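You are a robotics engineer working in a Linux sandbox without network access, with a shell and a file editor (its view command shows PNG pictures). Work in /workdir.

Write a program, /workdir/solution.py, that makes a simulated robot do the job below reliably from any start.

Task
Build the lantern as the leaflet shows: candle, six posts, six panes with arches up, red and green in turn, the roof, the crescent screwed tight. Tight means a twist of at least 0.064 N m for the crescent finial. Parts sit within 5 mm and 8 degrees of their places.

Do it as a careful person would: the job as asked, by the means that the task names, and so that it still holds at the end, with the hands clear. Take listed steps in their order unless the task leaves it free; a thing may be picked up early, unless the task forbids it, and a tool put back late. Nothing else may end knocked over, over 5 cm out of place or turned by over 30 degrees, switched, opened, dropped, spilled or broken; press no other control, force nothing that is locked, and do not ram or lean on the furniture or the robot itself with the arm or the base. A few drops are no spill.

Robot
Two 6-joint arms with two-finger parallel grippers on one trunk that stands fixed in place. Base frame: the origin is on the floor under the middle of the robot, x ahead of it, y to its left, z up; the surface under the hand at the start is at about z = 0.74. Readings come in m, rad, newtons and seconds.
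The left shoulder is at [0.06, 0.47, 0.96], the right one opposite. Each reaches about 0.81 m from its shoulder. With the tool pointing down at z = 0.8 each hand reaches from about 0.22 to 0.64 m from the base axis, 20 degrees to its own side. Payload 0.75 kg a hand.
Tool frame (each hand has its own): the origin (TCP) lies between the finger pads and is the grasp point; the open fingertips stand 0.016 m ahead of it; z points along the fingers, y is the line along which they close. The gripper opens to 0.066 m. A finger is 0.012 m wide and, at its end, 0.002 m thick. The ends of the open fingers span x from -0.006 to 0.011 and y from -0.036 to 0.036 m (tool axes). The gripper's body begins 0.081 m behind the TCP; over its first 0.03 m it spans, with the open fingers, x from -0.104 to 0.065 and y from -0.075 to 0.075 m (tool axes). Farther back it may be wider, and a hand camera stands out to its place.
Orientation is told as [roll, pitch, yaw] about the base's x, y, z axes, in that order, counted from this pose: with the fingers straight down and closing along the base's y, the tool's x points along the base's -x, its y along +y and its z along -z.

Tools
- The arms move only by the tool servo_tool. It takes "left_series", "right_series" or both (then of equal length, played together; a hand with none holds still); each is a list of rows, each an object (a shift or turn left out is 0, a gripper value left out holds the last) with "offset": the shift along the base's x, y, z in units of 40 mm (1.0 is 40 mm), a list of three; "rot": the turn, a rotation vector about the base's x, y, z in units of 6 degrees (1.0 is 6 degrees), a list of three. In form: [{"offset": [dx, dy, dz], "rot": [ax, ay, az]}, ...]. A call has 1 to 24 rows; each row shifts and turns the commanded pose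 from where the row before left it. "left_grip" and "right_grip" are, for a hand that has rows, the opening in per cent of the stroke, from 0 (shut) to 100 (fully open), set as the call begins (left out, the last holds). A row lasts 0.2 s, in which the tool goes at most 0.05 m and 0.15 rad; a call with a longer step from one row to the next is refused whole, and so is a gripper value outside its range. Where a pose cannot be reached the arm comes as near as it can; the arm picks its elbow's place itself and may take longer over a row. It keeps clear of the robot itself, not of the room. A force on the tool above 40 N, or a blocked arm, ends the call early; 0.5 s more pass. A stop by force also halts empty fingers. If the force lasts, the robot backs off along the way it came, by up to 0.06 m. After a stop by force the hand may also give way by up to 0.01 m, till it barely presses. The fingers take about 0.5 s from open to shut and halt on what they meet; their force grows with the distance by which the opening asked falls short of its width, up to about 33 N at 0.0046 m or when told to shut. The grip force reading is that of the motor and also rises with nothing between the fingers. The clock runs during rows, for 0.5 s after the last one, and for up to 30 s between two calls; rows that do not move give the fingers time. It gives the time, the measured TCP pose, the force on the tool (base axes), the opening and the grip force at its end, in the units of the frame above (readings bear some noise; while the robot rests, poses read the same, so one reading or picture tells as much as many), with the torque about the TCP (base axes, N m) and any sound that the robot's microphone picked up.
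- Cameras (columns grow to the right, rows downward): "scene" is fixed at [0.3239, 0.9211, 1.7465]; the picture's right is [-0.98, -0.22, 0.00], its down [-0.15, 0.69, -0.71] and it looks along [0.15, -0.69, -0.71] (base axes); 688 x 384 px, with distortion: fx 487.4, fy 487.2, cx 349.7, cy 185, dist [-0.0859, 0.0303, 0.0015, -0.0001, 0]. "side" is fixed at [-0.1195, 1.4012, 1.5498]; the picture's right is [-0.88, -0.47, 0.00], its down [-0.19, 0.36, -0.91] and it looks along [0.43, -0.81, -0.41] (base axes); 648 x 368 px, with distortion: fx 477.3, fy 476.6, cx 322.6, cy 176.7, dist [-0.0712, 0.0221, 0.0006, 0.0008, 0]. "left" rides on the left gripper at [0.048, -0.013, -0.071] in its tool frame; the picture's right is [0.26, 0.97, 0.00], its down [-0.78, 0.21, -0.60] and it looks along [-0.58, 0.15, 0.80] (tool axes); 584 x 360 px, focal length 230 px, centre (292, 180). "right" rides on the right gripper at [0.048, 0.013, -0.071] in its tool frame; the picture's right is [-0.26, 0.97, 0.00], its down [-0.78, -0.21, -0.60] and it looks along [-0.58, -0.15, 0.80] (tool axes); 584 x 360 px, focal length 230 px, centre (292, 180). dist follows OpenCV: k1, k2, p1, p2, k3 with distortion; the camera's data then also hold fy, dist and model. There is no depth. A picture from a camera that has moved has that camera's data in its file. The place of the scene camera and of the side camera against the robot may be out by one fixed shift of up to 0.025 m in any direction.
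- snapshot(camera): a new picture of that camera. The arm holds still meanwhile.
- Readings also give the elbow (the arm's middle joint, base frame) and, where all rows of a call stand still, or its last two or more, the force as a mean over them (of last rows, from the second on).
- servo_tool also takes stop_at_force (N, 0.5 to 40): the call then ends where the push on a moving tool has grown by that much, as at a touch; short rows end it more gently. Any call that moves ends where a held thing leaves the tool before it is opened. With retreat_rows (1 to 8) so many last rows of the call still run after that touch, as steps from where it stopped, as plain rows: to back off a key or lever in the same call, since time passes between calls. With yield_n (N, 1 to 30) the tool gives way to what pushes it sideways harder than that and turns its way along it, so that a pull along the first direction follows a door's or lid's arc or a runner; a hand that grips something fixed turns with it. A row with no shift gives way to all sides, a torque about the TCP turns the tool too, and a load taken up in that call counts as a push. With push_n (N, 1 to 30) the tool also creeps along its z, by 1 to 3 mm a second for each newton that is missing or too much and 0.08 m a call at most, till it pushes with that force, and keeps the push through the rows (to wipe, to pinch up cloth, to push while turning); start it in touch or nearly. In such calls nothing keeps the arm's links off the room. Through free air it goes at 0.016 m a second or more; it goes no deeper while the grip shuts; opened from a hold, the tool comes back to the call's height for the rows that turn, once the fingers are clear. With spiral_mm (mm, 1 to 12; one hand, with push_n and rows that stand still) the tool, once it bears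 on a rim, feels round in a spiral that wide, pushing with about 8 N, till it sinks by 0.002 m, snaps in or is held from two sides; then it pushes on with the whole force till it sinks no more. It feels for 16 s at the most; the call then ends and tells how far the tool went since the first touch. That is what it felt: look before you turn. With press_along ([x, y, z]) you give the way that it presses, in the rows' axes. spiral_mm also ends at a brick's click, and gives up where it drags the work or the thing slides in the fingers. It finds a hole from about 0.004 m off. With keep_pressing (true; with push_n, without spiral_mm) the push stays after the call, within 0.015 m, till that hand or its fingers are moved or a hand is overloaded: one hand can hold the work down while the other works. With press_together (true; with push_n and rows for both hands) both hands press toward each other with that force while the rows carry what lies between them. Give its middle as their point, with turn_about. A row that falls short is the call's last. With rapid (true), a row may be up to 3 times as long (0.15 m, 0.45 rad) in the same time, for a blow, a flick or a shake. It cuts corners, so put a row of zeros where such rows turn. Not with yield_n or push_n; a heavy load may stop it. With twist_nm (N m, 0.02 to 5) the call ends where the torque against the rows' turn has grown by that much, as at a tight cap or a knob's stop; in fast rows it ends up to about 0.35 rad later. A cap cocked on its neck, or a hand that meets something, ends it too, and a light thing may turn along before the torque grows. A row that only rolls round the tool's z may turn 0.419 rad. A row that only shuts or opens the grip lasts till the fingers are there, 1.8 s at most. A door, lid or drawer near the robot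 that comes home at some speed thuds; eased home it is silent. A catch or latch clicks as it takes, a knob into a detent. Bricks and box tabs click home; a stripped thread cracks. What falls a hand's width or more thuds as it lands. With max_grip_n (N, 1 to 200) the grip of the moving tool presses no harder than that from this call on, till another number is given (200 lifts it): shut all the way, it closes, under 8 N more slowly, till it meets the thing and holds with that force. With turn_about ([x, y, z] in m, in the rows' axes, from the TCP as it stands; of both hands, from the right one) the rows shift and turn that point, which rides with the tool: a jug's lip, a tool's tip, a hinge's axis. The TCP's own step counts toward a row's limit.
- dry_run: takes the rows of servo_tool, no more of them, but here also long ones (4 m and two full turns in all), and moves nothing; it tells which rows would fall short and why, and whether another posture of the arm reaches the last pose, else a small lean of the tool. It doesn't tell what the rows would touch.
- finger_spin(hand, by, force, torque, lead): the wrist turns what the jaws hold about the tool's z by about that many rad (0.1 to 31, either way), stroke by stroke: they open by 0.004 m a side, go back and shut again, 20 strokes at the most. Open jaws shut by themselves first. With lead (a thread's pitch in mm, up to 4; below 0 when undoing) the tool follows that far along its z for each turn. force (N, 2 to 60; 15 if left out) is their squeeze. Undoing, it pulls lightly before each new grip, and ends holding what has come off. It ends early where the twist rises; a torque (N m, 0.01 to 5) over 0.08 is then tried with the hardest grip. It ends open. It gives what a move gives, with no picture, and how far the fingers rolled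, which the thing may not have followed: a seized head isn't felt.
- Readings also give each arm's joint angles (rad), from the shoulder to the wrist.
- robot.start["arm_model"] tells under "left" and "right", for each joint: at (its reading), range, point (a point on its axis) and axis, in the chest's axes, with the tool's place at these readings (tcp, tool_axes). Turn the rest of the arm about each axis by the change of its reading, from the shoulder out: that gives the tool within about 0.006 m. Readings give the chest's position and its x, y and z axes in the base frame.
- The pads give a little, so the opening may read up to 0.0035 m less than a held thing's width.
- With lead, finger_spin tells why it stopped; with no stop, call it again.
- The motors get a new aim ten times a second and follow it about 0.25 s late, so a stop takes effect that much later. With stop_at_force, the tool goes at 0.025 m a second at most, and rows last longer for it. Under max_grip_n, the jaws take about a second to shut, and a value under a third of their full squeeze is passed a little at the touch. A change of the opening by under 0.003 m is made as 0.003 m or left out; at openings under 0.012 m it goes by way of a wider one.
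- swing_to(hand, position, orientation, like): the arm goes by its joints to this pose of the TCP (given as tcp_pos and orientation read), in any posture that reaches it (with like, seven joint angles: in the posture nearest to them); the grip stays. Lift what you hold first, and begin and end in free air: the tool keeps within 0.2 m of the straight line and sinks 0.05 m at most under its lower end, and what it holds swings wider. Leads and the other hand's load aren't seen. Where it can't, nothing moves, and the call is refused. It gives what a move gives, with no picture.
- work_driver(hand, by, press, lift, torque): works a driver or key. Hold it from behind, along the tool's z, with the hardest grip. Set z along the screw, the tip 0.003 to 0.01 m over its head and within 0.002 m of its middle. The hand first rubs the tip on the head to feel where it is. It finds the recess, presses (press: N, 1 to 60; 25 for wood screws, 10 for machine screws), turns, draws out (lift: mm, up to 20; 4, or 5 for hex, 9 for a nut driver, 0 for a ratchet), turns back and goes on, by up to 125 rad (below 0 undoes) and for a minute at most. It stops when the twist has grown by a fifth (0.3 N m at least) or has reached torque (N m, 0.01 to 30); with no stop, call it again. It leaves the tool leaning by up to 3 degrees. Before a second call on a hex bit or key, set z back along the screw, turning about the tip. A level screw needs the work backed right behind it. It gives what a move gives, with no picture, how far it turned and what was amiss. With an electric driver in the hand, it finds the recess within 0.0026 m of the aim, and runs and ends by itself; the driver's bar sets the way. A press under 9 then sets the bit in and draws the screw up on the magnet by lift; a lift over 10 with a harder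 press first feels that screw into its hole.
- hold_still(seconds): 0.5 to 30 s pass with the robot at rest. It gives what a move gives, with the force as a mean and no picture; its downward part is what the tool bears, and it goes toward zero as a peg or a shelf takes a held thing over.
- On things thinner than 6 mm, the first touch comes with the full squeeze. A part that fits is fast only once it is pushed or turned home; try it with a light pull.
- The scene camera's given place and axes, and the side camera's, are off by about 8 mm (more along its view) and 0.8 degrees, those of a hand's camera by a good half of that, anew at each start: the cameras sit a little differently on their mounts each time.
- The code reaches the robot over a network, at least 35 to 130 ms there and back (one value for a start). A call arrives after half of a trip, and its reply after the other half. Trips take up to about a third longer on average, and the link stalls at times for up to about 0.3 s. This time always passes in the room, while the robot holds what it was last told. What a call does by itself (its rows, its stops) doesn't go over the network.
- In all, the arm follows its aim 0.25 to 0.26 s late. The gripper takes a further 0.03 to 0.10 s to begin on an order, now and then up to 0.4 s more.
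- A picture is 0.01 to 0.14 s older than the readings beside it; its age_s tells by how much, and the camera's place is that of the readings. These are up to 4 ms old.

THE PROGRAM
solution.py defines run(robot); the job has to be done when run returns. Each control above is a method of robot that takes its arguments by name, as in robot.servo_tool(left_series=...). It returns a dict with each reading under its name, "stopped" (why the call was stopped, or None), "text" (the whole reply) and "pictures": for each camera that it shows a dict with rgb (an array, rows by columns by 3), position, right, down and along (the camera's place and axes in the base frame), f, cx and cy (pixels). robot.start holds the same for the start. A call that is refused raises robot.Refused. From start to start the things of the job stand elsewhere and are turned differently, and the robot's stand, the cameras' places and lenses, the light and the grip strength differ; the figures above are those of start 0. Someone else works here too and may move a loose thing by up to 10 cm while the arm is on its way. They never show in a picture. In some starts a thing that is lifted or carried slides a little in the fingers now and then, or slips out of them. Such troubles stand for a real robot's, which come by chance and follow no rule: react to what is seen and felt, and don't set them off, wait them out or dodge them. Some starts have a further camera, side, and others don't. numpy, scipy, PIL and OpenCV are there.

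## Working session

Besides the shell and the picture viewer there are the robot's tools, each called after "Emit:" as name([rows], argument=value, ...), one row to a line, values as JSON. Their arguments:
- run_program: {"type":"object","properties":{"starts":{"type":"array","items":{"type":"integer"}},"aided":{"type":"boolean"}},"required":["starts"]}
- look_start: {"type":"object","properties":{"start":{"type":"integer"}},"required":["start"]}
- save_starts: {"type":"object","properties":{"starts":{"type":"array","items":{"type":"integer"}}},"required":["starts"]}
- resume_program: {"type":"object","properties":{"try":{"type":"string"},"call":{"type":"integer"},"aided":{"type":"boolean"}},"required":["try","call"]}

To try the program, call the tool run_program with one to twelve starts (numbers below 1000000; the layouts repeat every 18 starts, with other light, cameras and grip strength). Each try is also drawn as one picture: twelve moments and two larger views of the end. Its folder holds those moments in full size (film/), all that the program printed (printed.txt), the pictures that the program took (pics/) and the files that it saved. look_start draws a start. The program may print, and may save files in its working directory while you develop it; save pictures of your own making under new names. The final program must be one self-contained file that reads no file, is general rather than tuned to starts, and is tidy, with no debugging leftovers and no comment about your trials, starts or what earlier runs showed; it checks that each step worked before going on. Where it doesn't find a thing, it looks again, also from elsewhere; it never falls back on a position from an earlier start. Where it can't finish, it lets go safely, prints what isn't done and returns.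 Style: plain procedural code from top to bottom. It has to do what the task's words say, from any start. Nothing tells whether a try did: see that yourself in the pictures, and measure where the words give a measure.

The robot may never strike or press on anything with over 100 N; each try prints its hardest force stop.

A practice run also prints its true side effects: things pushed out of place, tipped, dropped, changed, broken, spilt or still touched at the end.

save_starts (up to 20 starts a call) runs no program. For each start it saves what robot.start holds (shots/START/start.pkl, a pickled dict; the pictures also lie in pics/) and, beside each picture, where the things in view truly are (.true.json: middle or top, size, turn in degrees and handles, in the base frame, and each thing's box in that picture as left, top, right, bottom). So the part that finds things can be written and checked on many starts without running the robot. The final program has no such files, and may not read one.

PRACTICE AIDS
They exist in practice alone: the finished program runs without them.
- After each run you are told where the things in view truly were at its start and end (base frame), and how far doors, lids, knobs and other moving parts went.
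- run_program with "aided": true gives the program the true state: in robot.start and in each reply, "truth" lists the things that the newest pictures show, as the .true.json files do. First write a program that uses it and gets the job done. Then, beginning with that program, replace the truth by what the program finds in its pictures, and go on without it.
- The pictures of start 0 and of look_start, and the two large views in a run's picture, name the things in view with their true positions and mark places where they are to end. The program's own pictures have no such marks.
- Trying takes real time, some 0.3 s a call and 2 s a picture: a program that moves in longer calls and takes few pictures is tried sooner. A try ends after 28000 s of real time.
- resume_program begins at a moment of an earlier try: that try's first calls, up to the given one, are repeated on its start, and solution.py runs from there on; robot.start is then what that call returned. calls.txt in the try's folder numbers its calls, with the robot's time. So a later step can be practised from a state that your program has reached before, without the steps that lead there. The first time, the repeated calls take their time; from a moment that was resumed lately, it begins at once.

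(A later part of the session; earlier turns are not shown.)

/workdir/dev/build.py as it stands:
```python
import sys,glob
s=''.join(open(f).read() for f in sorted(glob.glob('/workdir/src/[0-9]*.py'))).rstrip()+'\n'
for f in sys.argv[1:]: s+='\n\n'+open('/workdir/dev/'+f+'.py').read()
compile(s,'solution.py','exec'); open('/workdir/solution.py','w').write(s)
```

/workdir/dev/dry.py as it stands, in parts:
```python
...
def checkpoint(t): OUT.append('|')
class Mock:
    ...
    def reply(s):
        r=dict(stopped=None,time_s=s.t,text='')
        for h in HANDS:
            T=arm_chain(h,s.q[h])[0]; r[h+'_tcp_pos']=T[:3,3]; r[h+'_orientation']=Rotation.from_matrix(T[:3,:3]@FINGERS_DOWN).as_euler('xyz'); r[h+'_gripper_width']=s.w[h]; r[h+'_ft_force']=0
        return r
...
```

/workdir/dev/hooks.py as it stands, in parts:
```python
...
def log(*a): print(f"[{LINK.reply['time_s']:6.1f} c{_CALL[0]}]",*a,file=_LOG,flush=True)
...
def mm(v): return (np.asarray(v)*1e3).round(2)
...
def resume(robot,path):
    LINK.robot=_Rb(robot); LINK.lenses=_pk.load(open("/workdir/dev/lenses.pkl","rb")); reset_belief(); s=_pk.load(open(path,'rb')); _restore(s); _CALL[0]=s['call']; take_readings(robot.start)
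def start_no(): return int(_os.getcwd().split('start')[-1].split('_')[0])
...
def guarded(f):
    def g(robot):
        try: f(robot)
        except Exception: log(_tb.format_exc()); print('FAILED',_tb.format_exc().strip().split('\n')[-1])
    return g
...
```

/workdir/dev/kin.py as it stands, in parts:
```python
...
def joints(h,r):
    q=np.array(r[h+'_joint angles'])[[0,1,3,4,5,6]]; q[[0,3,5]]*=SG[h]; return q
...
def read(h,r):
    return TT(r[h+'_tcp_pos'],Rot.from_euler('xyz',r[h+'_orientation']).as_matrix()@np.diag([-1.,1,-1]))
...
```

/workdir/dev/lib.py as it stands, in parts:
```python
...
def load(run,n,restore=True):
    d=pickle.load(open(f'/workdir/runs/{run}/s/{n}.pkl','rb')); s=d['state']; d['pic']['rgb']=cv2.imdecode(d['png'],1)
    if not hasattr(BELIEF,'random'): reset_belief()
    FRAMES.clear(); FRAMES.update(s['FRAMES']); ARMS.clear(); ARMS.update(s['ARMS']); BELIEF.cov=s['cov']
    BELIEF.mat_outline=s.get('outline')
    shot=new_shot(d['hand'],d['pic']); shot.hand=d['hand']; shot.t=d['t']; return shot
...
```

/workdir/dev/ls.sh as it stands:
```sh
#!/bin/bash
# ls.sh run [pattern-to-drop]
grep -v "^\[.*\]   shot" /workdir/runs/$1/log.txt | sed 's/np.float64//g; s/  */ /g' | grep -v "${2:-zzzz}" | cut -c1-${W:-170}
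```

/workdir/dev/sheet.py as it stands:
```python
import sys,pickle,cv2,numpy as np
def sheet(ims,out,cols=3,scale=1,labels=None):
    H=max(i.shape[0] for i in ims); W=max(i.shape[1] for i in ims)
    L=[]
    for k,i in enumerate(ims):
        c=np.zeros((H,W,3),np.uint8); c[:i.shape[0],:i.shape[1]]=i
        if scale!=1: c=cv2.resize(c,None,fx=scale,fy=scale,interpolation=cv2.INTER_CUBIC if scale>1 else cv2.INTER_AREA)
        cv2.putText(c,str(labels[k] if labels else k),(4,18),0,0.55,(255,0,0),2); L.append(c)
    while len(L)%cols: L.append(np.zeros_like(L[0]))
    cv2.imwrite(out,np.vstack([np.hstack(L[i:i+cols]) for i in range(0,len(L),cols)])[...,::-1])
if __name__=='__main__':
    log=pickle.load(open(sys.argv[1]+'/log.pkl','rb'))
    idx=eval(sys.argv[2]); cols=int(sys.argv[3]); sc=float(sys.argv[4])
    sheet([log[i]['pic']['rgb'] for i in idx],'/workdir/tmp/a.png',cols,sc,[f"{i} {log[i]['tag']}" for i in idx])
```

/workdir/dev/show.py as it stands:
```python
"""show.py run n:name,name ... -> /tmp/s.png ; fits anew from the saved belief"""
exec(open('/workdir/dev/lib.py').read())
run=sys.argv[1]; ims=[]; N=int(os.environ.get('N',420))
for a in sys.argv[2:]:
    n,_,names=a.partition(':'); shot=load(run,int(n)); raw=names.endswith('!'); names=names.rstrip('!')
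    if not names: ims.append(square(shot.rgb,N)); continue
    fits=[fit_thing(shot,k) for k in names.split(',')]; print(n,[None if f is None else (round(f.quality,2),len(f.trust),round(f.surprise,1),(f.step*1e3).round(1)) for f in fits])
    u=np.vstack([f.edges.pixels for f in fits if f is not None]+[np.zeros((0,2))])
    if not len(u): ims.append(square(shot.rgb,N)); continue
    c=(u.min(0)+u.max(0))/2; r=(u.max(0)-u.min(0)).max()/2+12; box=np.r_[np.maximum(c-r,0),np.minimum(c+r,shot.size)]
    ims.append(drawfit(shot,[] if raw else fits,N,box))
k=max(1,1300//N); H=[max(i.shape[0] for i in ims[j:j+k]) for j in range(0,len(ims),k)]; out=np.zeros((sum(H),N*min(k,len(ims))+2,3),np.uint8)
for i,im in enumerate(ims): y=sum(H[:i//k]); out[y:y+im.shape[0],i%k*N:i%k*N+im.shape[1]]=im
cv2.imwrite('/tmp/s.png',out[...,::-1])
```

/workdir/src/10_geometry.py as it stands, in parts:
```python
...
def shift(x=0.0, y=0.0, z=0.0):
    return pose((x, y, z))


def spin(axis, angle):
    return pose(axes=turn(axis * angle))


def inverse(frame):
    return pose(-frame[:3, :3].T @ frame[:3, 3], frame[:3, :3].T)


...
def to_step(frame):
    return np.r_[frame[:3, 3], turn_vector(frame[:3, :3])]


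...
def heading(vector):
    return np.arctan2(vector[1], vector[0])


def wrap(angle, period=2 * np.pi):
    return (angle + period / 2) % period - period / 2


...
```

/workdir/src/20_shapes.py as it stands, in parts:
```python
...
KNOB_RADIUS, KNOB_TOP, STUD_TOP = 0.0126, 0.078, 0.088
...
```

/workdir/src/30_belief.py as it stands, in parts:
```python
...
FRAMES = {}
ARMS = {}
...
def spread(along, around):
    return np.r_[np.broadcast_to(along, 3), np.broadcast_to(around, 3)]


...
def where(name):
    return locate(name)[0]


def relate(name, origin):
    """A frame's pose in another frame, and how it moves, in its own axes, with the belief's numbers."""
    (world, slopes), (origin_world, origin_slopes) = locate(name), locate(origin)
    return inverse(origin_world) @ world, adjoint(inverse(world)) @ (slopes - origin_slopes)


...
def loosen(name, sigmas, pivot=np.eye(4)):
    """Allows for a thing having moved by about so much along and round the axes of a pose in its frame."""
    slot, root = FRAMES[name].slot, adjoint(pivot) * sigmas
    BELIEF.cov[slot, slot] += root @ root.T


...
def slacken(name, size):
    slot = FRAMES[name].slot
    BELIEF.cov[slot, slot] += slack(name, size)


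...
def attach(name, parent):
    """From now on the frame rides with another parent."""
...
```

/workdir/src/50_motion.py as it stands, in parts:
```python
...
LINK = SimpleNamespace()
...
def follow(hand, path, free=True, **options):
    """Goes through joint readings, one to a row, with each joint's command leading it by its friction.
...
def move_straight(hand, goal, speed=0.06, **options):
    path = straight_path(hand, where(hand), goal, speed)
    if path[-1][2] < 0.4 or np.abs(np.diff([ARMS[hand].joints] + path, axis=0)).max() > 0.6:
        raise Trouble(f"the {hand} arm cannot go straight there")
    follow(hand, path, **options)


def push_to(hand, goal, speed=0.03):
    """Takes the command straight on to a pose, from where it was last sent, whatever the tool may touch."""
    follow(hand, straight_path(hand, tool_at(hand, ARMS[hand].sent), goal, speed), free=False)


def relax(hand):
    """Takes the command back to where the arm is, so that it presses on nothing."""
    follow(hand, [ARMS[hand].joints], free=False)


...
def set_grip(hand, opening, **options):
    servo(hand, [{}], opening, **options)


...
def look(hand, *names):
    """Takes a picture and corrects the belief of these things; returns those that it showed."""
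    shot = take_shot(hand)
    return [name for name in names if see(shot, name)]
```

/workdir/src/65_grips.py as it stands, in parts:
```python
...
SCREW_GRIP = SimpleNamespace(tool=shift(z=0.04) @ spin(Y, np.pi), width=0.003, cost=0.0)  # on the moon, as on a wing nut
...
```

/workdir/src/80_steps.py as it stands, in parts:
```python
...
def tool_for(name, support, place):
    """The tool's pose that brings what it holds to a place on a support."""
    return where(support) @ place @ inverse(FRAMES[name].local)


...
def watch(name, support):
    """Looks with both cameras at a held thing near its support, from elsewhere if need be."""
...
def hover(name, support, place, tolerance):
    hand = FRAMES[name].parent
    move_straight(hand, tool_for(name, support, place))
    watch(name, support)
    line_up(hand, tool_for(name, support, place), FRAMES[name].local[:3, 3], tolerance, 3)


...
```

View /tmp/s.png

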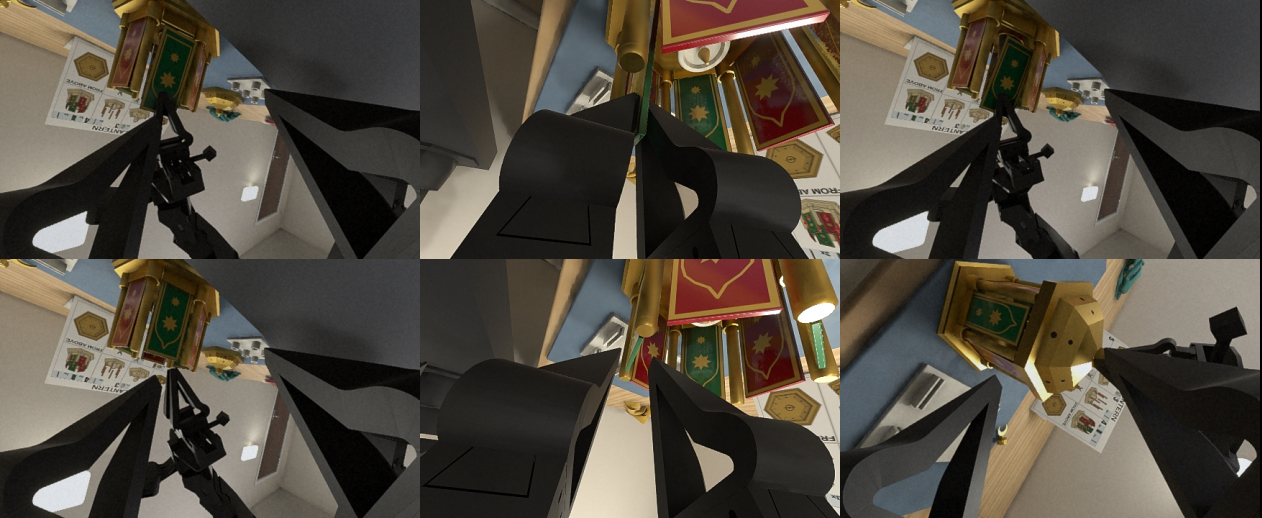

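```bash
cd /workdir; paste <(sed -n '449,453p;830,833p' runs/025_start2/calls.txt) <(sed -n '449,453p;830,833p' runs/027_start2/calls.txt); grep "shot" runs/027_start2/log.txt | cut -c1-90; N=420 python3 dev/show.py 027_start2 '3:crescent!' '5:crescent!' '7:crescent!' '8:crescent!' '9:crescent' '10:crescent,roof'
```

```text
449 628.8 s servo_tool	449 628.8 s servo_tool
450 630.1 s servo_tool	450 630.1 s servo_tool
451 631.5 s servo_tool	451 631.6 s servo_tool
452 632.6 s servo_tool	452 632.8 s servo_tool
453 634.0 s servo_tool	453 634.1 s servo_tool
830 1096.3 s servo_tool	830 1096.2 s servo_tool
831 1098.1 s servo_tool	831 1097.9 s servo_tool
832 1098.2 s snapshot	832 1098.0 s snapshot
833 1098.3 s snapshot	833 1098.2 s snapshot
[1106.3 c836]   shot 1 right crescent 0.76/143/s1.8
[1109.2 c838]   shot 2 right crescent 0.81/134/s0.9
[1115.1 c844]   shot 3 right crescent 0.75/114/s1.2
[1122.7 c847]   shot 4 left crescent 0.77/94/s2.1
[1127.7 c849]   shot 5 left crescent 0.78/93/s1.7
[1134.7 c856]   shot 6 right crescent 0.78/109/s1.9
[1134.7 c857]   shot 7 left crescent 0.76/60/s2.5 MOVED
[1142.2 c860]   shot 8 left roof 0.73/261/s1.1
[1142.2 c860]   shot 8 left crescent 0.69/60/s1.6
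[1146.8 c862]   shot 9 right roof 0.78/240/s1.4
[1146.8 c862]   shot 9 right crescent 0.80/86/s2.4 MOVED
3 [(np.float64(0.75), 114, np.float64(1.1), array([-0.4, -0.3,  0.3,  1.7,  5.8,  5.4]))]
5 [(np.float64(0.78), 93, np.float64(1.7), array([-0.4,  0.7,  0.6,  7.9, -0.3, -1.7]))]
7 [(np.float64(0.67), 63, np.float64(0.8), array([-0.1, -0.3,  0.1, -4.4, -1.4, -9.3]))]
8 [(np.float64(0.69), 60, np.float64(1.6), array([-0.4, -0.5,  0.5, -4.5, 12.9,  1.1]))]
9 [(np.float64(0.54), 86, np.float64(3.1), array([ 0. ,  0.4, -3.2, -6. , 18.9, -4.4]))]Traceback (most recent call last):
  File "/workdir/dev/show.py", line 5, in <module>
    n,_,names=a.partition(':'); shot=load(run,int(n)); raw=names.endswith('!'); names=names.rstrip('!')
                                     ~~~~^^^^^^^^^^^^
  File "<string>", line 23, in load
FileNotFoundError: [Errno 2] No such file or directory: '/workdir/runs/027_start2/s/10.pkl'
```

View /tmp/s.png

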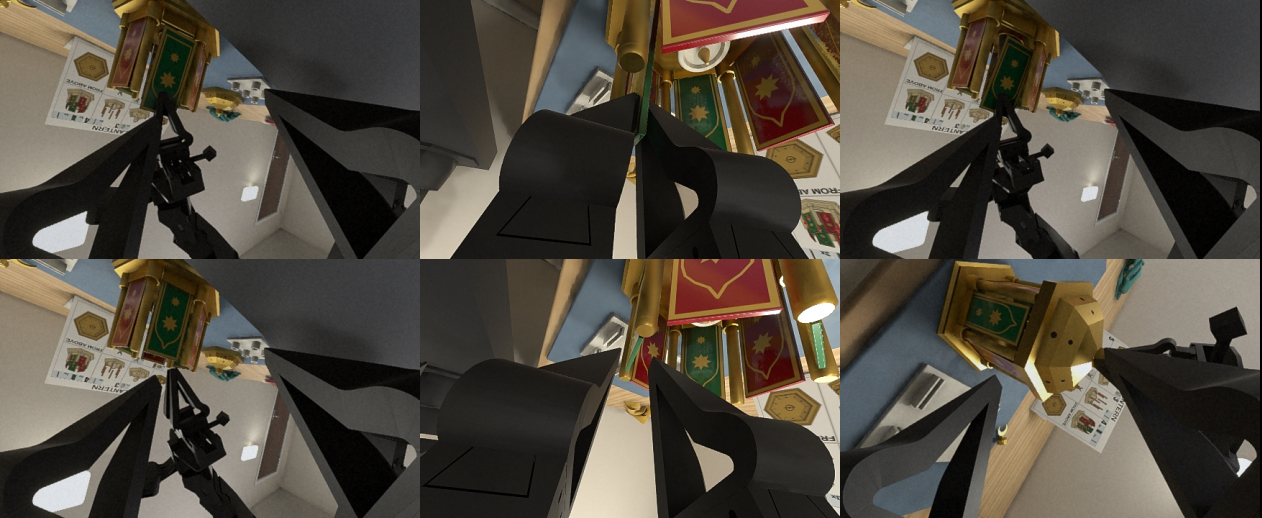

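```bash
cd /workdir; N=420 python3 dev/show.py 027_start2 '3:crescent!' '5:crescent!' '6:crescent!' '7:crescent!' '9:crescent!' '9:crescent' >/dev/null
```

```text
(no output)
```

View /tmp/s.png

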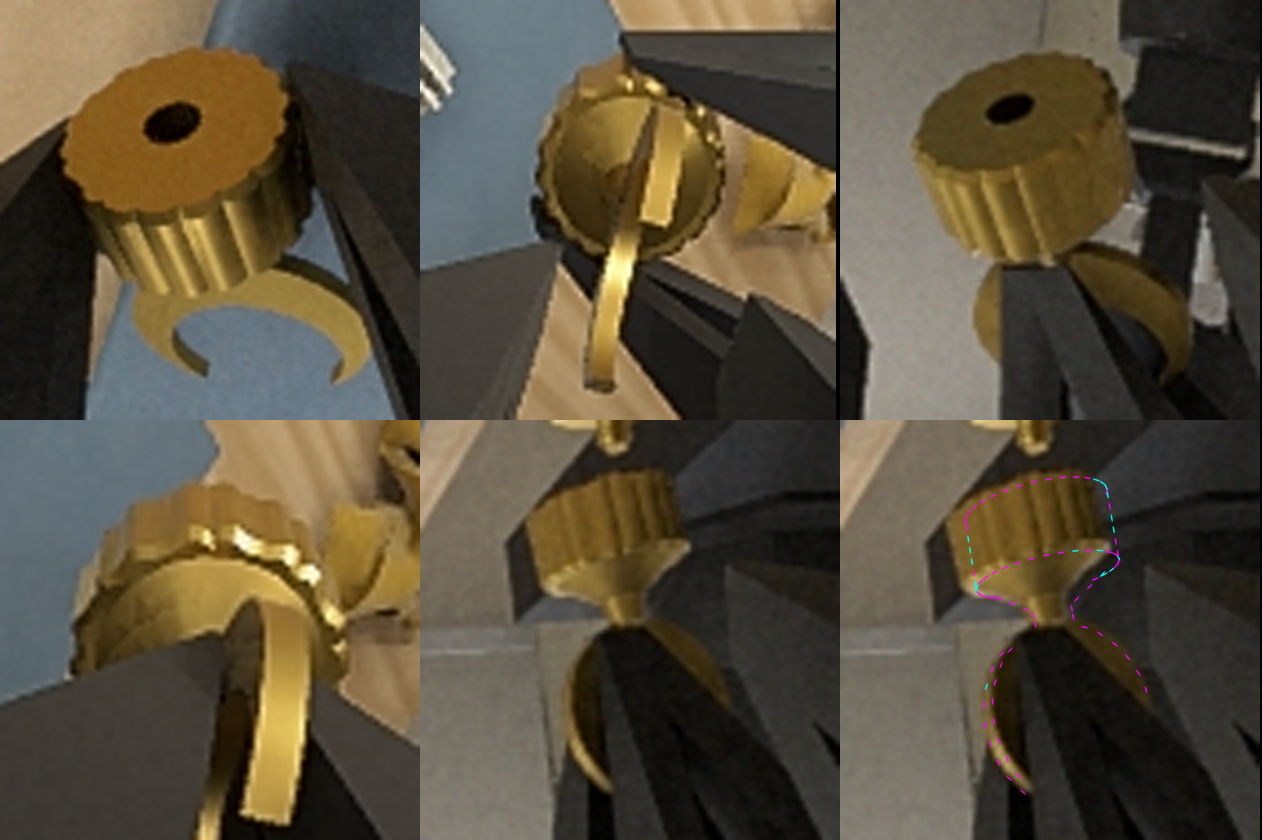

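```bash
cd /workdir; cat > dev/e14.py <<'E'
def run(robot):
    s=start_no(); resume(robot,f'/workdir/runs/027_start{s}/cp_over.pkl'); name='crescent'; hand='left'; arm=ARMS[hand]
    def up(z): return shift(z=z)@spin(Z,heading(relate(name,'roof')[0][:3,0]))
    def rec(t): log(t,mm(to_step(inverse(up(KNOB_TOP))@relate(name,'roof')[0])),'q6 %.3f lag %.4f'%(arm.joints[5],arm.aim[5]-arm.joints[5]),LINK.reply[hand+'_ft_force'],LINK.reply[hand+'_moment'],mm(arm.opening))
    follow(hand,[np.r_[arm.joints[:5],q] for q in np.linspace(arm.joints[5],-2.7,6)]); watch(name,'roof'); rec('turned back'); log('in hand',mm(to_step(FRAMES[name].local@SCREW_GRIP.tool)))
    move_straight(hand,tool_for(name,'roof',up(STUD_TOP+.008))); hover(name,'roof',up(STUD_TOP+.004),.0004); rec('hover')
    g=up(0)
    for z in (0,-.003,-.005): push_to(hand,tool_for(name,'roof',shift(z=STUD_TOP+z)@g)); rec(f'down {z}')
    slacken(name,.0005); look('right','roof',name); rec('seen'); checkpoint('on')
    for k in range(7):
        follow(hand,[arm.sent+(0,0,0,0,0,.78)],free=False); rec('turn')
        if k%2==0: slacken(name,.0005); look('right','roof',name); rec('seen')
    checkpoint('turned')
    push_to(hand,shift(z=.005)@where(hand)); rec('pull');slacken(name,.001); look('right','roof',name); rec('seen'); log(LINK.reply['text'])
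run=guarded(run)
E
python3 dev/build.py hooks e14
```

```text
(no output)
```

Emit:
resume_program(try="027_start2", call=862)

```text
start 2: the program ran to its end; ended at 1179 s after 28 calls; force stops 0; side effects: lantern pane3 on the floor; lantern finial is still touched; picture: runs/028_start2/film.png
truly, at the start (base frame, m): lantern base middle [0.546, 0.086, 0.768], turned -87.0 degrees; battery candle middle [0.328, 0.202, 0.785], turned 64.0 degrees; brass post middle [0.311, 0.401, 0.817], turned -92.0 degrees; red pane middle [0.326, -0.087, 0.816], turned -92.0 degrees; brass post middle [0.309, 0.341, 0.817], turned -92.0 degrees; green pane middle [0.401, -0.09, 0.816], turned -92.0 degrees; brass post middle [0.306, 0.281, 0.817], turned -92.0 degrees; red pane middle [0.476, -0.093, 0.816], turned -92.0 degrees; brass post middle [0.371, 0.399, 0.817], turned -92.0 degrees; green pane middle [0.323, -0.172, 0.816], turned -92.0 degrees; brass post middle [0.369, 0.339, 0.817], turned -92.0 degrees; red pane middle [0.397, -0.175, 0.816], turned -92.0 degrees; brass post middle [0.366, 0.279, 0.817], turned -92.0 degrees; green pane middle [0.472, -0.178, 0.816], turned -92.0 degrees; lantern roof middle [0.505, 0.394, 0.796], turned 70.0 degrees; crescent finial middle [0.577, -0.133, 0.761], turned -154.0 degrees
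truly, at the end (base frame, m): lantern base middle [0.353, 0.061, 0.768], turned -69.0 degrees; battery candle middle [0.35, 0.064, 0.8], turned 10.0 degrees; brass post middle [0.328, 0.124, 0.821], turned -129.0 degrees; brass post middle [0.395, 0.114, 0.821], turned -98.0 degrees; red pane middle [0.307, 0.098, 0.82], turned -129.0 degrees; brass post middle [0.287, 0.072, 0.822], turned -157.0 degrees; brass post middle [0.311, 0.009, 0.822], turned -177.0 degrees; red pane middle [0.344, 0.003, 0.82], turned 171.0 degrees; brass post middle [0.378, -0.001, 0.822], turned -128.0 degrees; green pane middle [0.362, 0.119, 0.82], turned -9.0 degrees; lantern roof middle [0.355, 0.064, 0.912], turned 50.0 degrees; crescent finial middle [0.355, 0.064, 0.979], turned 147.0 degrees; blue prep board middle [0.428, 0.106, 0.746], turned -92.0 degrees; white pane holder middle [0.398, -0.133, 0.764], turned -92.0 degrees; white post holder middle [0.337, 0.339, 0.765], turned -92.0 degrees; leaflet middle [0.78, 0.167, 0.873], turned -93.0 degrees
```

```bash
cd /workdir; W=600 bash dev/ls.sh 028_start2;  grep "shot" runs/028_start2/log.txt | cut -c14-90 | paste - - | tail -14
```

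```text
[1155.3 c866] turned back [ -2.24 -3.51 20.45 -113.5 47.33 2.69] q6 -2.704 lag 0.0009 [-10.1, 12.0, -0.4] [-0.22, -0.2, -0.02] 2.2
[1155.3 c866] in hand [ 0.68 -0.04 0.33 7.27 4.8 -4.84]
[1160.9 c873] hover [ 0.4 -0.09 10.9 -3.1 -11.22 -0.02] q6 -2.657 lag 0.0029 [-6.2, 6.0, 0.3] [-0.02, -0.07, 0.04] 2.2
[1161.8 c874] down 0 [-0.09 0.07 7.27 4.12 -4.71 0.01] q6 -2.652 lag 0.0048 [10.1, -15.2, 2.8] [0.35, 0.1, 0.01] 2.2
[1162.8 c875] down -0.003 [ 0.35 0.37 7.36 4.19 -1.76 0. ] q6 -2.651 lag 0.0039 [9.4, -12.1, 3.2] [0.34, 0.1, -0.03] 2.2
[1163.7 c876] down -0.005 [ 0.85 -0.07 7.44 -2.67 4.41 0.01] q6 -2.651 lag -0.0026 [11.8, -14.8, 6.7] [0.31, 0.29, -0.01] 2.2
[1163.7 c877] seen [ 0.44 -0.14 6.78 -2.68 5.4 0.01] q6 -2.651 lag -0.0026 [11.8, -14.8, 6.7] [0.31, 0.29, -0.01] 2.2
[1163.7 c877] CHECKPOINT on call 877
[1165.8 c878] turn [ 0.26 0.62 6.64 -6.07 3.87 0.01] q6 -1.873 lag 0.0060 [-9.0, 12.0, -0.1] [-0.14, 0.04, 0.09] 2.2
[1165.8 c879] seen [ 0.54 0.4 6.34 -6.18 1.13 0. ] q6 -1.873 lag 0.0060 [-9.0, 12.0, -0.1] [-0.14, 0.04, 0.09] 2.2
[1167.9 c880] turn [-0.32 -0.02 6.04 -6.24 3.87 0.01] q6 -1.100 lag 0.0126 [-10.0, 11.6, -1.0] [-0.14, -0.32, 0.07] 2.2
[1169.9 c881] turn [ -0.1 -0.33 5.94 -10.96 2.35 0.01] q6 -0.318 lag 0.0109 [7.2, -9.0, 14.9] [0.42, 0.15, 0.04] 2.2
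[1169.9 c882] seen [ 0.45 -0.34 6.24 -10.11 2. 0.01] q6 -0.318 lag 0.0109 [7.2, -9.0, 14.9] [0.42, 0.15, 0.04] 2.2
[1172.0 c883] turn [ 0.87 0.4 6.13 -8.49 -6.9 -0.03] q6 0.462 lag 0.0104 [9.5, -10.7, 16.7] [0.44, 0.08, 0.01] 2.2
[1174.0 c884] turn [-0.41 -0.74 5.95 -5.2 -2.59 -0.01] q6 1.240 lag 0.0127 [6.4, -9.5, 13.2] [-0.06, -0.02, 0.06] 2.2
[1174.0 c885] seen [-0.52 -0.6 5.54 -4.89 0.54 0. ] q6 1.240 lag 0.0127 [6.4, -9.5, 13.2] [-0.06, -0.02, 0.06] 2.2
[1176.1 c886] turn [-0.85 -1.02 5.47 -4.41 -4.07 -0.01] q6 2.023 lag 0.0095 [-7.5, 8.2, 0.4] [0.12, -0.09, 0.06] 2.2
[1178.0 c887] turn [-0.52 -1.03 5.31 -2.19 -0.91 -0. ] q6 2.806 lag 0.0069 [-8.8, 11.9, 0.2] [-0.2, 0.03, 0.05] 2.2
[1178.0 c888] seen [-0.23 -0.52 5.63 -0.63 -2.09 -0. ] q6 2.806 lag 0.0069 [-8.8, 11.9, 0.2] [-0.2, 0.03, 0.05] 2.2
[1178.0 c888] CHECKPOINT turned call 888
[1179.3 c889] pull [-0.4 -1.24 7.19 -3.84 -9.07 -0.02] q6 2.806 lag 0.0067 [-11.3, 14.1, -2.8] [-0.21, -0.25, 0.05] 2.2
[1179.3 c890] seen [-0.51 -0.02 5.89 -1.25 0.59 0. ] q6 2.806 lag 0.0067 [-11.3, 14.1, -2.8] [-0.21, -0.25, 0.05] 2.2
[1179.3 c890] time_s: 1179.3
left_tcp_pos: [0.3551, 0.0675, 0.9922]
left_orientation: [0.057, -0.047, 2.564]
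left_ft_force: [-11.3, 14.1, -2.8]
left_moment: [-0.21, -0.25, 0.05]
left_gripper_width: 0.0022
left_grasp_force: 20.5
left_joint angles: [0.911, 0.534, 0.0, 1.026, 0.07, 1.607, -2.806]
left_elbow: [0.185, 0.309, 1.188]
right_tcp_pos: [0.4211, -0.0135, 1.0221]
right_orientation: [-0.185, -0.814, 2.114]
right_ft_force: [-2.3, -2.5, 0.4]
right_moment: [-0.08, 0.01, 0.02]
right_gripper_width: 0.0659
right_grasp_force: 0.1
right_joint angles: [0.663, 0.572, 0.0, 1.073, 0.81, 1.246, -1.543]
right_elbow: [0.2283, -0.3391, 1.18]
left joints allow a turn about the tool's z of: [0.175, -5.76]
chest position: [0.0001, 0.0001, 0.9601]
chest axes: [[1.0, 0.0, 0.0], [0.0, 1.0, 0.0], [0.0, 0.0, 1.0]]
   shot 1 left roof 0.77/278/s1.6	   shot 1 left crescent 0.71/63/s0.8
   shot 2 right roof 0.78/237/s1.0	   shot 2 right crescent 0.76/89/s2.1
   shot 3 left roof 0.77/277/s0.8	   shot 3 left crescent 0.66/63/s0.8
   shot 4 right roof 0.78/225/s0.7	   shot 4 right crescent 0.78/91/s1.2
   shot 5 right roof 0.77/211/s3.1	   shot 5 right crescent 0.77/94/s1.4
   shot 6 right roof 0.77/211/s2.2	   shot 6 right crescent 0.80/83/s1.1
   shot 7 right roof 0.78/209/s3.3	   shot 7 right crescent 0.73/97/s1.0
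   shot 8 right roof 0.76/210/s1.6	   shot 8 right crescent 0.77/86/s0.7
   shot 9 right roof 0.75/209/s3.0	   shot 9 right crescent 0.75/88/s1.5
   shot 10 right roof 0.77/213/s1.5 MOVED	   shot 10 right crescent 0.77/89/s0.9
```

```bash
cd /workdir; grep left runs/027_start2/servo.txt | tail -3; head -8 runs/028_start2/servo.txt; cat > dev/t33.py <<'E'
exec(open('/workdir/dev/lib.py').read())
for r,n in (('027_start2',7),('027_start2',8),('027_start2',9),('028_start2',1),('028_start2',2),('028_start2',3)):
    load(r,n); print(r,n,'tool z',where('left')[:3,2],'cres z',where('crescent')[:3,2],'roof z',where('roof')[:3,2],ARMS['left'].offsets)
E
python3 dev/t33.py
```

```text
852 left 4 -1.1225 0.338 1.3 0.4395 0.8418 1.1793 -1.1161 0.3218 1.3019 0.4415 0.8226 1.1808 0.0031 -0.0274 -0.0029 0.0003 -0.0021 0.0007 0.0186 -6.6 11.5 -4.0
853 left 1 -1.1204 0.339 1.2997 0.4398 0.8314 1.1755 -1.1161 0.3218 1.3019 0.4415 0.8226 1.1808 0.0035 -0.0297 0.0013 0.0018 -0.007 -0.0001 0.0022 -3.2 2.7 1.7
859 left 11 -0.9474 0.4472 1.1327 0.0152 1.494 2.3413 -0.946 0.4368 1.1239 0.0192 1.4953 2.3445 0.0035 -0.0297 0.0013 0.0018 -0.007 -0.0001 0.0022 -8.8 10.7 1.2
864 left 37 -0.9509 0.4517 1.1244 0.0187 1.4993 -2.7038 -0.946 0.4364 1.1239 0.0192 1.4931 -2.7029 0.001 -0.029 -0.0006 0.0046 -0.0039 0.0001 0.0022 -10.1 12.0 -0.4
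867 left 3 -0.9198 0.529 0.9982 -0.0605 1.6348 -2.6607 -0.9123 0.52 0.9881 -0.0638 1.6369 -2.6567 0.001 -0.029 -0.0006 0.0046 -0.0039 0.0024 0.0022 -10.5 15.1 -1.3
868 left 2 -0.9195 0.5326 1.0078 -0.0609 1.6251 -2.6609 -0.91 0.5187 1.0167 -0.0664 1.6178 -2.651 0.0026 -0.0283 -0.0015 0.0027 -0.0028 0.0019 0.0022 2.6 -4.1 4.1
871 left 2 -0.9192 0.534 1.0103 -0.0599 1.6253 -2.6595 -0.9112 0.5187 1.0145 -0.0627 1.6267 -2.6542 0.0043 -0.0283 -0.0003 0.0007 -0.0033 0.0037 0.0022 2.1 -1.9 3.3
872 left 2 -0.9191 0.5336 1.0116 -0.0599 1.6244 -2.6594 -0.9111 0.5187 1.0145 -0.0617 1.6256 -2.6542 0.0049 -0.0283 -0.0003 0.0007 -0.0027 0.0037 0.0022 1.0 -2.4 2.9
873 left 2 -0.9169 0.5352 1.0126 -0.0611 1.6237 -2.6571 -0.9108 0.5187 1.0145 -0.0616 1.6177 -2.6542 0.0053 -0.0283 -0.0003 0.0007 -0.0027 0.0037 0.0022 -6.2 6.0 0.3
874 left 2 -0.9131 0.5336 1.0273 -0.0704 1.608 -2.6524 -0.9068 0.4809 1.0358 -0.0706 1.6008 -2.6475 0.0049 -0.0283 -0.0003 0.0007 -0.0029 0.0037 0.0022 10.1 -15.2 2.8
875 left 2 -0.9125 0.5285 1.0356 -0.0718 1.6022 -2.6514 -0.9107 0.4806 1.0462 -0.0706 1.5906 -2.6475 0.0049 -0.0283 -0.0003 0.0007 -0.0029 0.0037 0.0022 9.4 -12.1 3.2
027_start2 7 tool z [ 0.5888 -0.4387 -0.6789] cres z [-0.5895  0.4385  0.6784] roof z [-0.007  -0.0037  1.    ] [-0.0278  0.0044 -0.0144  0.0702 -0.006  -0.0213]
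027_start2 8 tool z [ 0.1172 -0.0215 -0.9929] cres z [-0.0049  0.0026  1.    ] roof z [-0.0069 -0.0037  1.    ] [-0.0278  0.0044 -0.0144  0.0702 -0.006  -0.0214]
027_start2 9 tool z [ 0.1167 -0.022  -0.9929] cres z [-0.0172  0.0035  0.9998] roof z [-0.0067 -0.0036  1.    ] [-0.0278  0.0044 -0.0144  0.0702 -0.006  -0.0213]
028_start2 1 tool z [ 0.1194 -0.0187 -0.9927] cres z [-0.1262  0.0337  0.9914] roof z [-0.0058 -0.003   1.    ] [-0.0278  0.0045 -0.0144  0.0702 -0.006  -0.0213]
028_start2 2 tool z [ 0.1181 -0.0198 -0.9928] cres z [-0.1249  0.0318  0.9917] roof z [-0.0064 -0.004   1.    ] [-0.0278  0.0044 -0.0145  0.0702 -0.006  -0.0212]
028_start2 3 tool z [ 0.0023  0.0115 -0.9999] cres z [-0.0102 -0.008   0.9999] roof z [-0.0061 -0.0038  1.    ] [-0.0278  0.0045 -0.0145  0.0702 -0.006  -0.0212]
```

```bash
cd /workdir; cat > dev/e15.py <<'E'
def run(robot):
    s=start_no(); resume(robot,f'/workdir/runs/028_start{s}/cp_turned.pkl'); name='crescent'; hand='left'; arm=ARMS[hand]
    def up(z): return shift(z=z)@spin(Z,heading(relate(name,'roof')[0][:3,0]))
    def rec(t): log(t,mm(to_step(inverse(up(KNOB_TOP))@relate(name,'roof')[0]))[:5],'q6 %.3f lag %.4f'%(arm.joints[5],arm.aim[5]-arm.joints[5]),LINK.reply[hand+'_moment'][2],mm(arm.opening),LINK.reply[hand+'_grasp_force'],'roof %.3f'%wrap(heading(relate('roof','base')[0][:3,0]),np.pi/3))
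    for stroke in range(14):
        relax(hand); set_grip(hand,.046); attach(name,'roof')
        follow(hand,[arm.joints-(0,0,0,0,0,np.pi)]); FRAMES[name].local=FRAMES[name].local@spin(Z,np.pi)
        loosen('roof',spread(.0005,(.002,.002,.02))); loosen(name,spread((.0002,.0002,.0005),(.002,.002,.03))); look('right','base','roof',name); rec('open')
        goal=where(name)@SCREW_GRIP.tool; log('  off',mm(to_step(inverse(goal)@where(hand)))); move_straight(hand,goal); log('  off',mm(to_step(inverse(goal)@where(hand))))
        set_grip(hand,0); attach(name,hand); low=relate(name,'roof')[0][2,3]-KNOB_TOP<.0016; n=16 if low else 2
        if low: checkpoint(f'low{stroke}')
        for k in range(n):
            follow(hand,[arm.sent+(0,0,0,0,0,np.pi/n)],free=False); rec('  turn')
            if arm.aim[5]-arm.joints[5]>.035 or arm.opening>.004: break
        else: continue
        break
    relax(hand); set_grip(hand,.046); attach(name,'roof'); loosen('roof',spread(.0005,(.002,.002,.1))); loosen(name,spread((.0002,.0002,.0005),(.002,.002,.1))); look('right','base','roof',name); rec('end')
    move_straight(hand,shift(z=.03)@where(hand))
run=guarded(run)
E
python3 dev/build.py hooks e15
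```

```text
(no output)
```

Emit:
resume_program(try="028_start2", call=888)

```text
start 2: the program ran to its end; ended at 1182 s after 3 calls; force stops 0; side effects: lantern pane3 on the floor; picture: runs/029_start2/film.png
truly, at the start (base frame, m): lantern base middle [0.546, 0.086, 0.768], turned -87.0 degrees; battery candle middle [0.328, 0.202, 0.785], turned 64.0 degrees; brass post middle [0.311, 0.401, 0.817], turned -92.0 degrees; red pane middle [0.326, -0.087, 0.816], turned -92.0 degrees; brass post middle [0.309, 0.341, 0.817], turned -92.0 degrees; green pane middle [0.401, -0.09, 0.816], turned -92.0 degrees; brass post middle [0.306, 0.281, 0.817], turned -92.0 degrees; red pane middle [0.476, -0.093, 0.816], turned -92.0 degrees; brass post middle [0.371, 0.399, 0.817], turned -92.0 degrees; green pane middle [0.323, -0.172, 0.816], turned -92.0 degrees; brass post middle [0.369, 0.339, 0.817], turned -92.0 degrees; red pane middle [0.397, -0.175, 0.816], turned -92.0 degrees; brass post middle [0.366, 0.279, 0.817], turned -92.0 degrees; green pane middle [0.472, -0.178, 0.816], turned -92.0 degrees; lantern roof middle [0.505, 0.394, 0.796], turned 70.0 degrees; crescent finial middle [0.577, -0.133, 0.761], turned -154.0 degrees
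truly, at the end (base frame, m): lantern base middle [0.353, 0.061, 0.768], turned -69.0 degrees; battery candle middle [0.35, 0.064, 0.8], turned 10.0 degrees; brass post middle [0.328, 0.124, 0.821], turned -129.0 degrees; brass post middle [0.395, 0.114, 0.821], turned -98.0 degrees; red pane middle [0.307, 0.098, 0.82], turned -129.0 degrees; brass post middle [0.286, 0.071, 0.821], turned -157.0 degrees; brass post middle [0.311, 0.008, 0.821], turned -177.0 degrees; red pane middle [0.344, 0.003, 0.82], turned 171.0 degrees; brass post middle [0.378, -0.002, 0.821], turned -128.0 degrees; green pane middle [0.362, 0.119, 0.82], turned -9.0 degrees; lantern roof middle [0.353, 0.062, 0.911], turned 51.0 degrees; crescent finial middle [0.353, 0.062, 0.977], turned 148.0 degrees; blue prep board middle [0.428, 0.106, 0.746], turned -92.0 degrees; white pane holder middle [0.398, -0.133, 0.764], turned -92.0 degrees; white post holder middle [0.337, 0.339, 0.765], turned -92.0 degrees; leaflet middle [0.78, 0.167, 0.873], turned -93.0 degrees
FAILED <run_path>.Trouble: the left arm did not get where it was sent
```

```bash
cd /workdir; W=200 bash dev/ls.sh 029_start2 | cut -d']' -f2-
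```

```text
 Traceback (most recent call last):
 File "solution.py", line 2018, in g
 try: f(robot)
 ~^^^^^^^
 File "solution.py", line 2041, in run
); FRAMES[name].local=FRAMES[name].local@spin(Z,np.pi)
 ~~~~~~^^^^^^^^^^^^^^^^^^^^^^^^^^^^^^^^^^^^^
 File "solution.py", line 894, in follow
 raise Trouble(f"the {hand} arm did not get where it was sent")
<run_path>.Trouble: the left arm did not get where it was sent
```

```bash
cd /workdir; sed -i 's/follow(hand,\[arm.joints-(0,0,0,0,0,np.pi)\])/follow(hand,[arm.joints-(0,0,0,0,0,np.pi*k\/22) for k in range(1,23)])/' dev/e15.py; python3 dev/build.py hooks e15
```

```text
(no output)
```

Emit:
resume_program(try="028_start2", call=888)

```text
start 2: the program ran to its end; ended at 1348 s after 91 calls; force stops 0; side effects: lantern pane3 on the floor; picture: runs/030_start2/film.png
truly, at the start (base frame, m): lantern base middle [0.546, 0.086, 0.768], turned -87.0 degrees; battery candle middle [0.328, 0.202, 0.785], turned 64.0 degrees; brass post middle [0.311, 0.401, 0.817], turned -92.0 degrees; red pane middle [0.326, -0.087, 0.816], turned -92.0 degrees; brass post middle [0.309, 0.341, 0.817], turned -92.0 degrees; green pane middle [0.401, -0.09, 0.816], turned -92.0 degrees; brass post middle [0.306, 0.281, 0.817], turned -92.0 degrees; red pane middle [0.476, -0.093, 0.816], turned -92.0 degrees; brass post middle [0.371, 0.399, 0.817], turned -92.0 degrees; green pane middle [0.323, -0.172, 0.816], turned -92.0 degrees; brass post middle [0.369, 0.339, 0.817], turned -92.0 degrees; red pane middle [0.397, -0.175, 0.816], turned -92.0 degrees; brass post middle [0.366, 0.279, 0.817], turned -92.0 degrees; green pane middle [0.472, -0.178, 0.816], turned -92.0 degrees; lantern roof middle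 [0.505, 0.394, 0.796], turned 70.0 degrees; crescent finial middle [0.577, -0.133, 0.761], turned -154.0 degrees
truly, at the end (base frame, m): lantern base middle [0.353, 0.061, 0.768], turned -69.0 degrees; battery candle middle [0.351, 0.064, 0.8], turned 10.0 degrees; brass post middle [0.329, 0.123, 0.822], turned -116.0 degrees; brass post middle [0.394, 0.113, 0.822], turned -93.0 degrees; red pane middle [0.308, 0.098, 0.82], turned -129.0 degrees; brass post middle [0.287, 0.071, 0.822], turned -151.0 degrees; brass post middle [0.312, 0.009, 0.822], turned -178.0 degrees; red pane middle [0.344, 0.002, 0.82], turned 171.0 degrees; brass post middle [0.377, -0.002, 0.822], turned -133.0 degrees; green pane middle [0.362, 0.119, 0.82], turned -8.0 degrees; lantern roof middle [0.354, 0.061, 0.911], turned 45.0 degrees; crescent finial middle [0.354, 0.061, 0.972], turned 93.0 degrees; blue prep board middle [0.428, 0.106, 0.746], turned -92.0 degrees; white pane holder middle [0.398, -0.133, 0.764], turned -92.0 degrees; white post holder middle [0.337, 0.339, 0.765], turned -92.0 degrees; leaflet middle [0.78, 0.167, 0.873], turned -93.0 degrees
```

```bash
cd /workdir; W=200 bash dev/ls.sh 030_start2 | cut -d']' -f2-
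```

```text
 open [0.56 0.02 5.97 2.96 2.96] q6 -0.337 lag 0.0017 -0.02 45.6 0.0 roof 0.000
 off [-1.32 3.36 0.8 3.4 -2.64 17.07]
 off [ 0.01 1.56 0.04 -2.76 0.92 -1.4 ]
 turn [ 0.9 -0.42 5.69 -6.52 0.63] q6 1.207 lag 0.0083 0.04 2.2 20.7 roof 0.000
 turn [-1.26 -1.23 5.54 -9.12 0.47] q6 2.776 lag 0.0103 0.03 2.2 21.2 roof 0.000
 open [ 2.08 -0.75 5.95 5.72 2.96] q6 -0.357 lag -0.0004 -0.02 45.6 0.1 roof -0.016
 off [ 0.87 1.27 0.95 1.28 -6.86 8.74]
 off [ 0.15 0.43 0.26 1.5 -5.2 2.21]
 turn [ 0.37 1.88 5.76 -4.21 11.69] q6 1.207 lag 0.0020 0.04 2.2 20.7 roof -0.016
 turn [ -1.9 -0.38 5.81 -11.88 -0.12] q6 2.774 lag 0.0062 0.05 2.2 21.1 roof -0.016
 open [ 2.34 -0.99 5.77 7.01 5.14] q6 -0.362 lag -0.0042 -0.04 45.6 0.1 roof -0.058
 off [ 3.23 1. 0.58 -5.87 2. 10.32]
 off [ 1.35 -0.06 -0.41 -0.26 -2.38 -1.93]
 turn [ 1.52 3.08 5.56 -8.85 5.94] q6 1.196 lag 0.0097 0.06 2.2 21.3 roof -0.058
 turn [-2.27 1.54 5.96 -9.82 -5.44] q6 2.774 lag 0.0029 0.02 2.2 20.9 roof -0.058
 open [ 2.97 -1.84 5.77 8. 5.87] q6 -0.368 lag -0.0022 -0.03 45.6 0.0 roof -0.044
 off [ 3.11 1.91 -0.69 -3.45 0.26 9.77]
 off [-0.06 -0.44 0.59 0.11 -3.13 0.56]
 turn [ 2.7 2.88 5.97 -12.44 5.18] q6 1.190 lag 0.0079 0.06 2.2 20.7 roof -0.044
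 turn [ -2.53 2.56 6.44 -7.84 -13.49] q6 2.763 lag 0.0058 0.07 2.2 21.0 roof -0.044
 open [ 2.52 -1.82 5.76 11.02 16.68] q6 -0.377 lag -0.0030 -0.03 45.6 0.0 roof -0.015
 off [ 2.47 1.88 -3.28 -6.47 5.27 4.32]
 off [ 0.65 0.94 -1.82 -1.98 0.11 -2.28]
 turn [ 3.48 2.83 6.25 -16.74 7.61] q6 1.185 lag 0.0082 0.1 2.2 21.2 roof -0.015
 turn [ -2.65 0.75 6.85 -14.84 -15.9 ] q6 2.757 lag 0.0070 0.04 2.2 20.7 roof -0.015
 open [ 2.95 -1.94 5.37 15.46 21.97] q6 -0.380 lag -0.0043 -0.03 45.6 0.0 roof 0.008
 off [-0.37 1.33 -7. 2.1 -9.68 9.93]
 off [-1.73 1.09 -1.11 -1.18 -3.37 -5.49]
 turn [ 0.94 1.7 5.37 -23.5 18.93] q6 1.172 lag 0.0102 -0.01 2.2 21.1 roof 0.008
 turn [ -3.82 0.06 7.04 -20.77 -22.95] q6 2.743 lag 0.0098 0.05 2.2 21.1 roof 0.008
 open [ 3.27 -2.03 4.54 24.82 32.27] q6 -0.399 lag 0.0006 -0.02 45.9 0.1 roof 0.001
 off [ 0.3 3.73 -4.92 7.39 -7.38 -19.75]
 off [-2.47 1.75 -0.46 -0.69 1.82 -5.31]
 turn [ 1.22 1.56 4.86 -32.71 25.57] q6 1.181 lag 0.0095 0.02 2.2 21.2 roof 0.001
 turn [ -4.3 0.17 6.57 -23.7 -33.62] q6 2.751 lag 0.0102 0.05 2.2 20.5 roof 0.001
 open [ 3.83 -2.2 4.21 19. 30.71] q6 -0.394 lag 0.0036 -0.04 45.6 0.1 roof -0.003
 off [ 2.59 1.71 -3.71 -2.69 -1.22 -12.53]
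 off [-0.44 -0.2 1.01 0.61 -0.83 -3.18]
 turn [ 2.14 3.42 5.02 -32.66 21.36] q6 1.189 lag 0.0086 0.03 2.2 20.7 roof -0.003
 turn [ -3.77 2.08 6.07 -14.39 -30.23] q6 2.756 lag 0.0126 0.01 2.2 21.2 roof -0.003
 open [ 4.09 -2.54 4.04 19.61 32.8 ] q6 -0.383 lag 0.0008 -0.01 45.6 0.0 roof -0.011
 off [ 1.82 3.69 -3.29 6.07 -0.91 -2.65]
 off [ 1.64 1.88 -0.78 -0.82 2.66 -2.6 ]
 turn [ 3.96 1.72 4.42 -35.22 17.55] q6 1.184 lag 0.0086 0.03 2.2 20.9 roof -0.011
 turn [ -2.86 -1.13 5.31 -20.1 -34.22] q6 2.755 lag 0.0081 0.1 2.2 20.9 roof -0.011
 open [ 1.9 -1.06 2.56 26.04 33.21] q6 -0.375 lag -0.0057 -0.04 45.6 0.2 roof -0.006
 off [ -1.39 -0.71 1.49 -1.15 9.65 115.3 ]
 off [-0.32 0.35 1.21 -2.24 6.3 -4.77]
 turn [ -0.2 -0.65 2.48 -36.65 24.87] q6 1.076 lag 0.0079 -0.03 2.2 20.5 roof -0.006
 turn [ -1.02 -1.04 3.56 -29.52 -37.84] q6 2.648 lag 0.0069 0.08 2.2 20.4 roof -0.006
 open [ 1.54 -0.81 2.31 29.77 33.6 ] q6 -0.492 lag -0.0007 0.0 45.6 0.1 roof -0.055
 off [ 0.37 3.44 0.57 2.46 2.56 12.26]
 off [ 1.53 1.36 0.28 0.09 -0.1 -3.63]
 turn [ -0.41 -0.43 2.62 -36.94 34.39] q6 1.028 lag 0.0384 0.52 6.7 21.1 roof -0.055
 end [ 0.08 0.45 1.6 -40.08 30.64] q6 1.025 lag 0.0086 0.0 45.6 0.1 roof -0.100
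```

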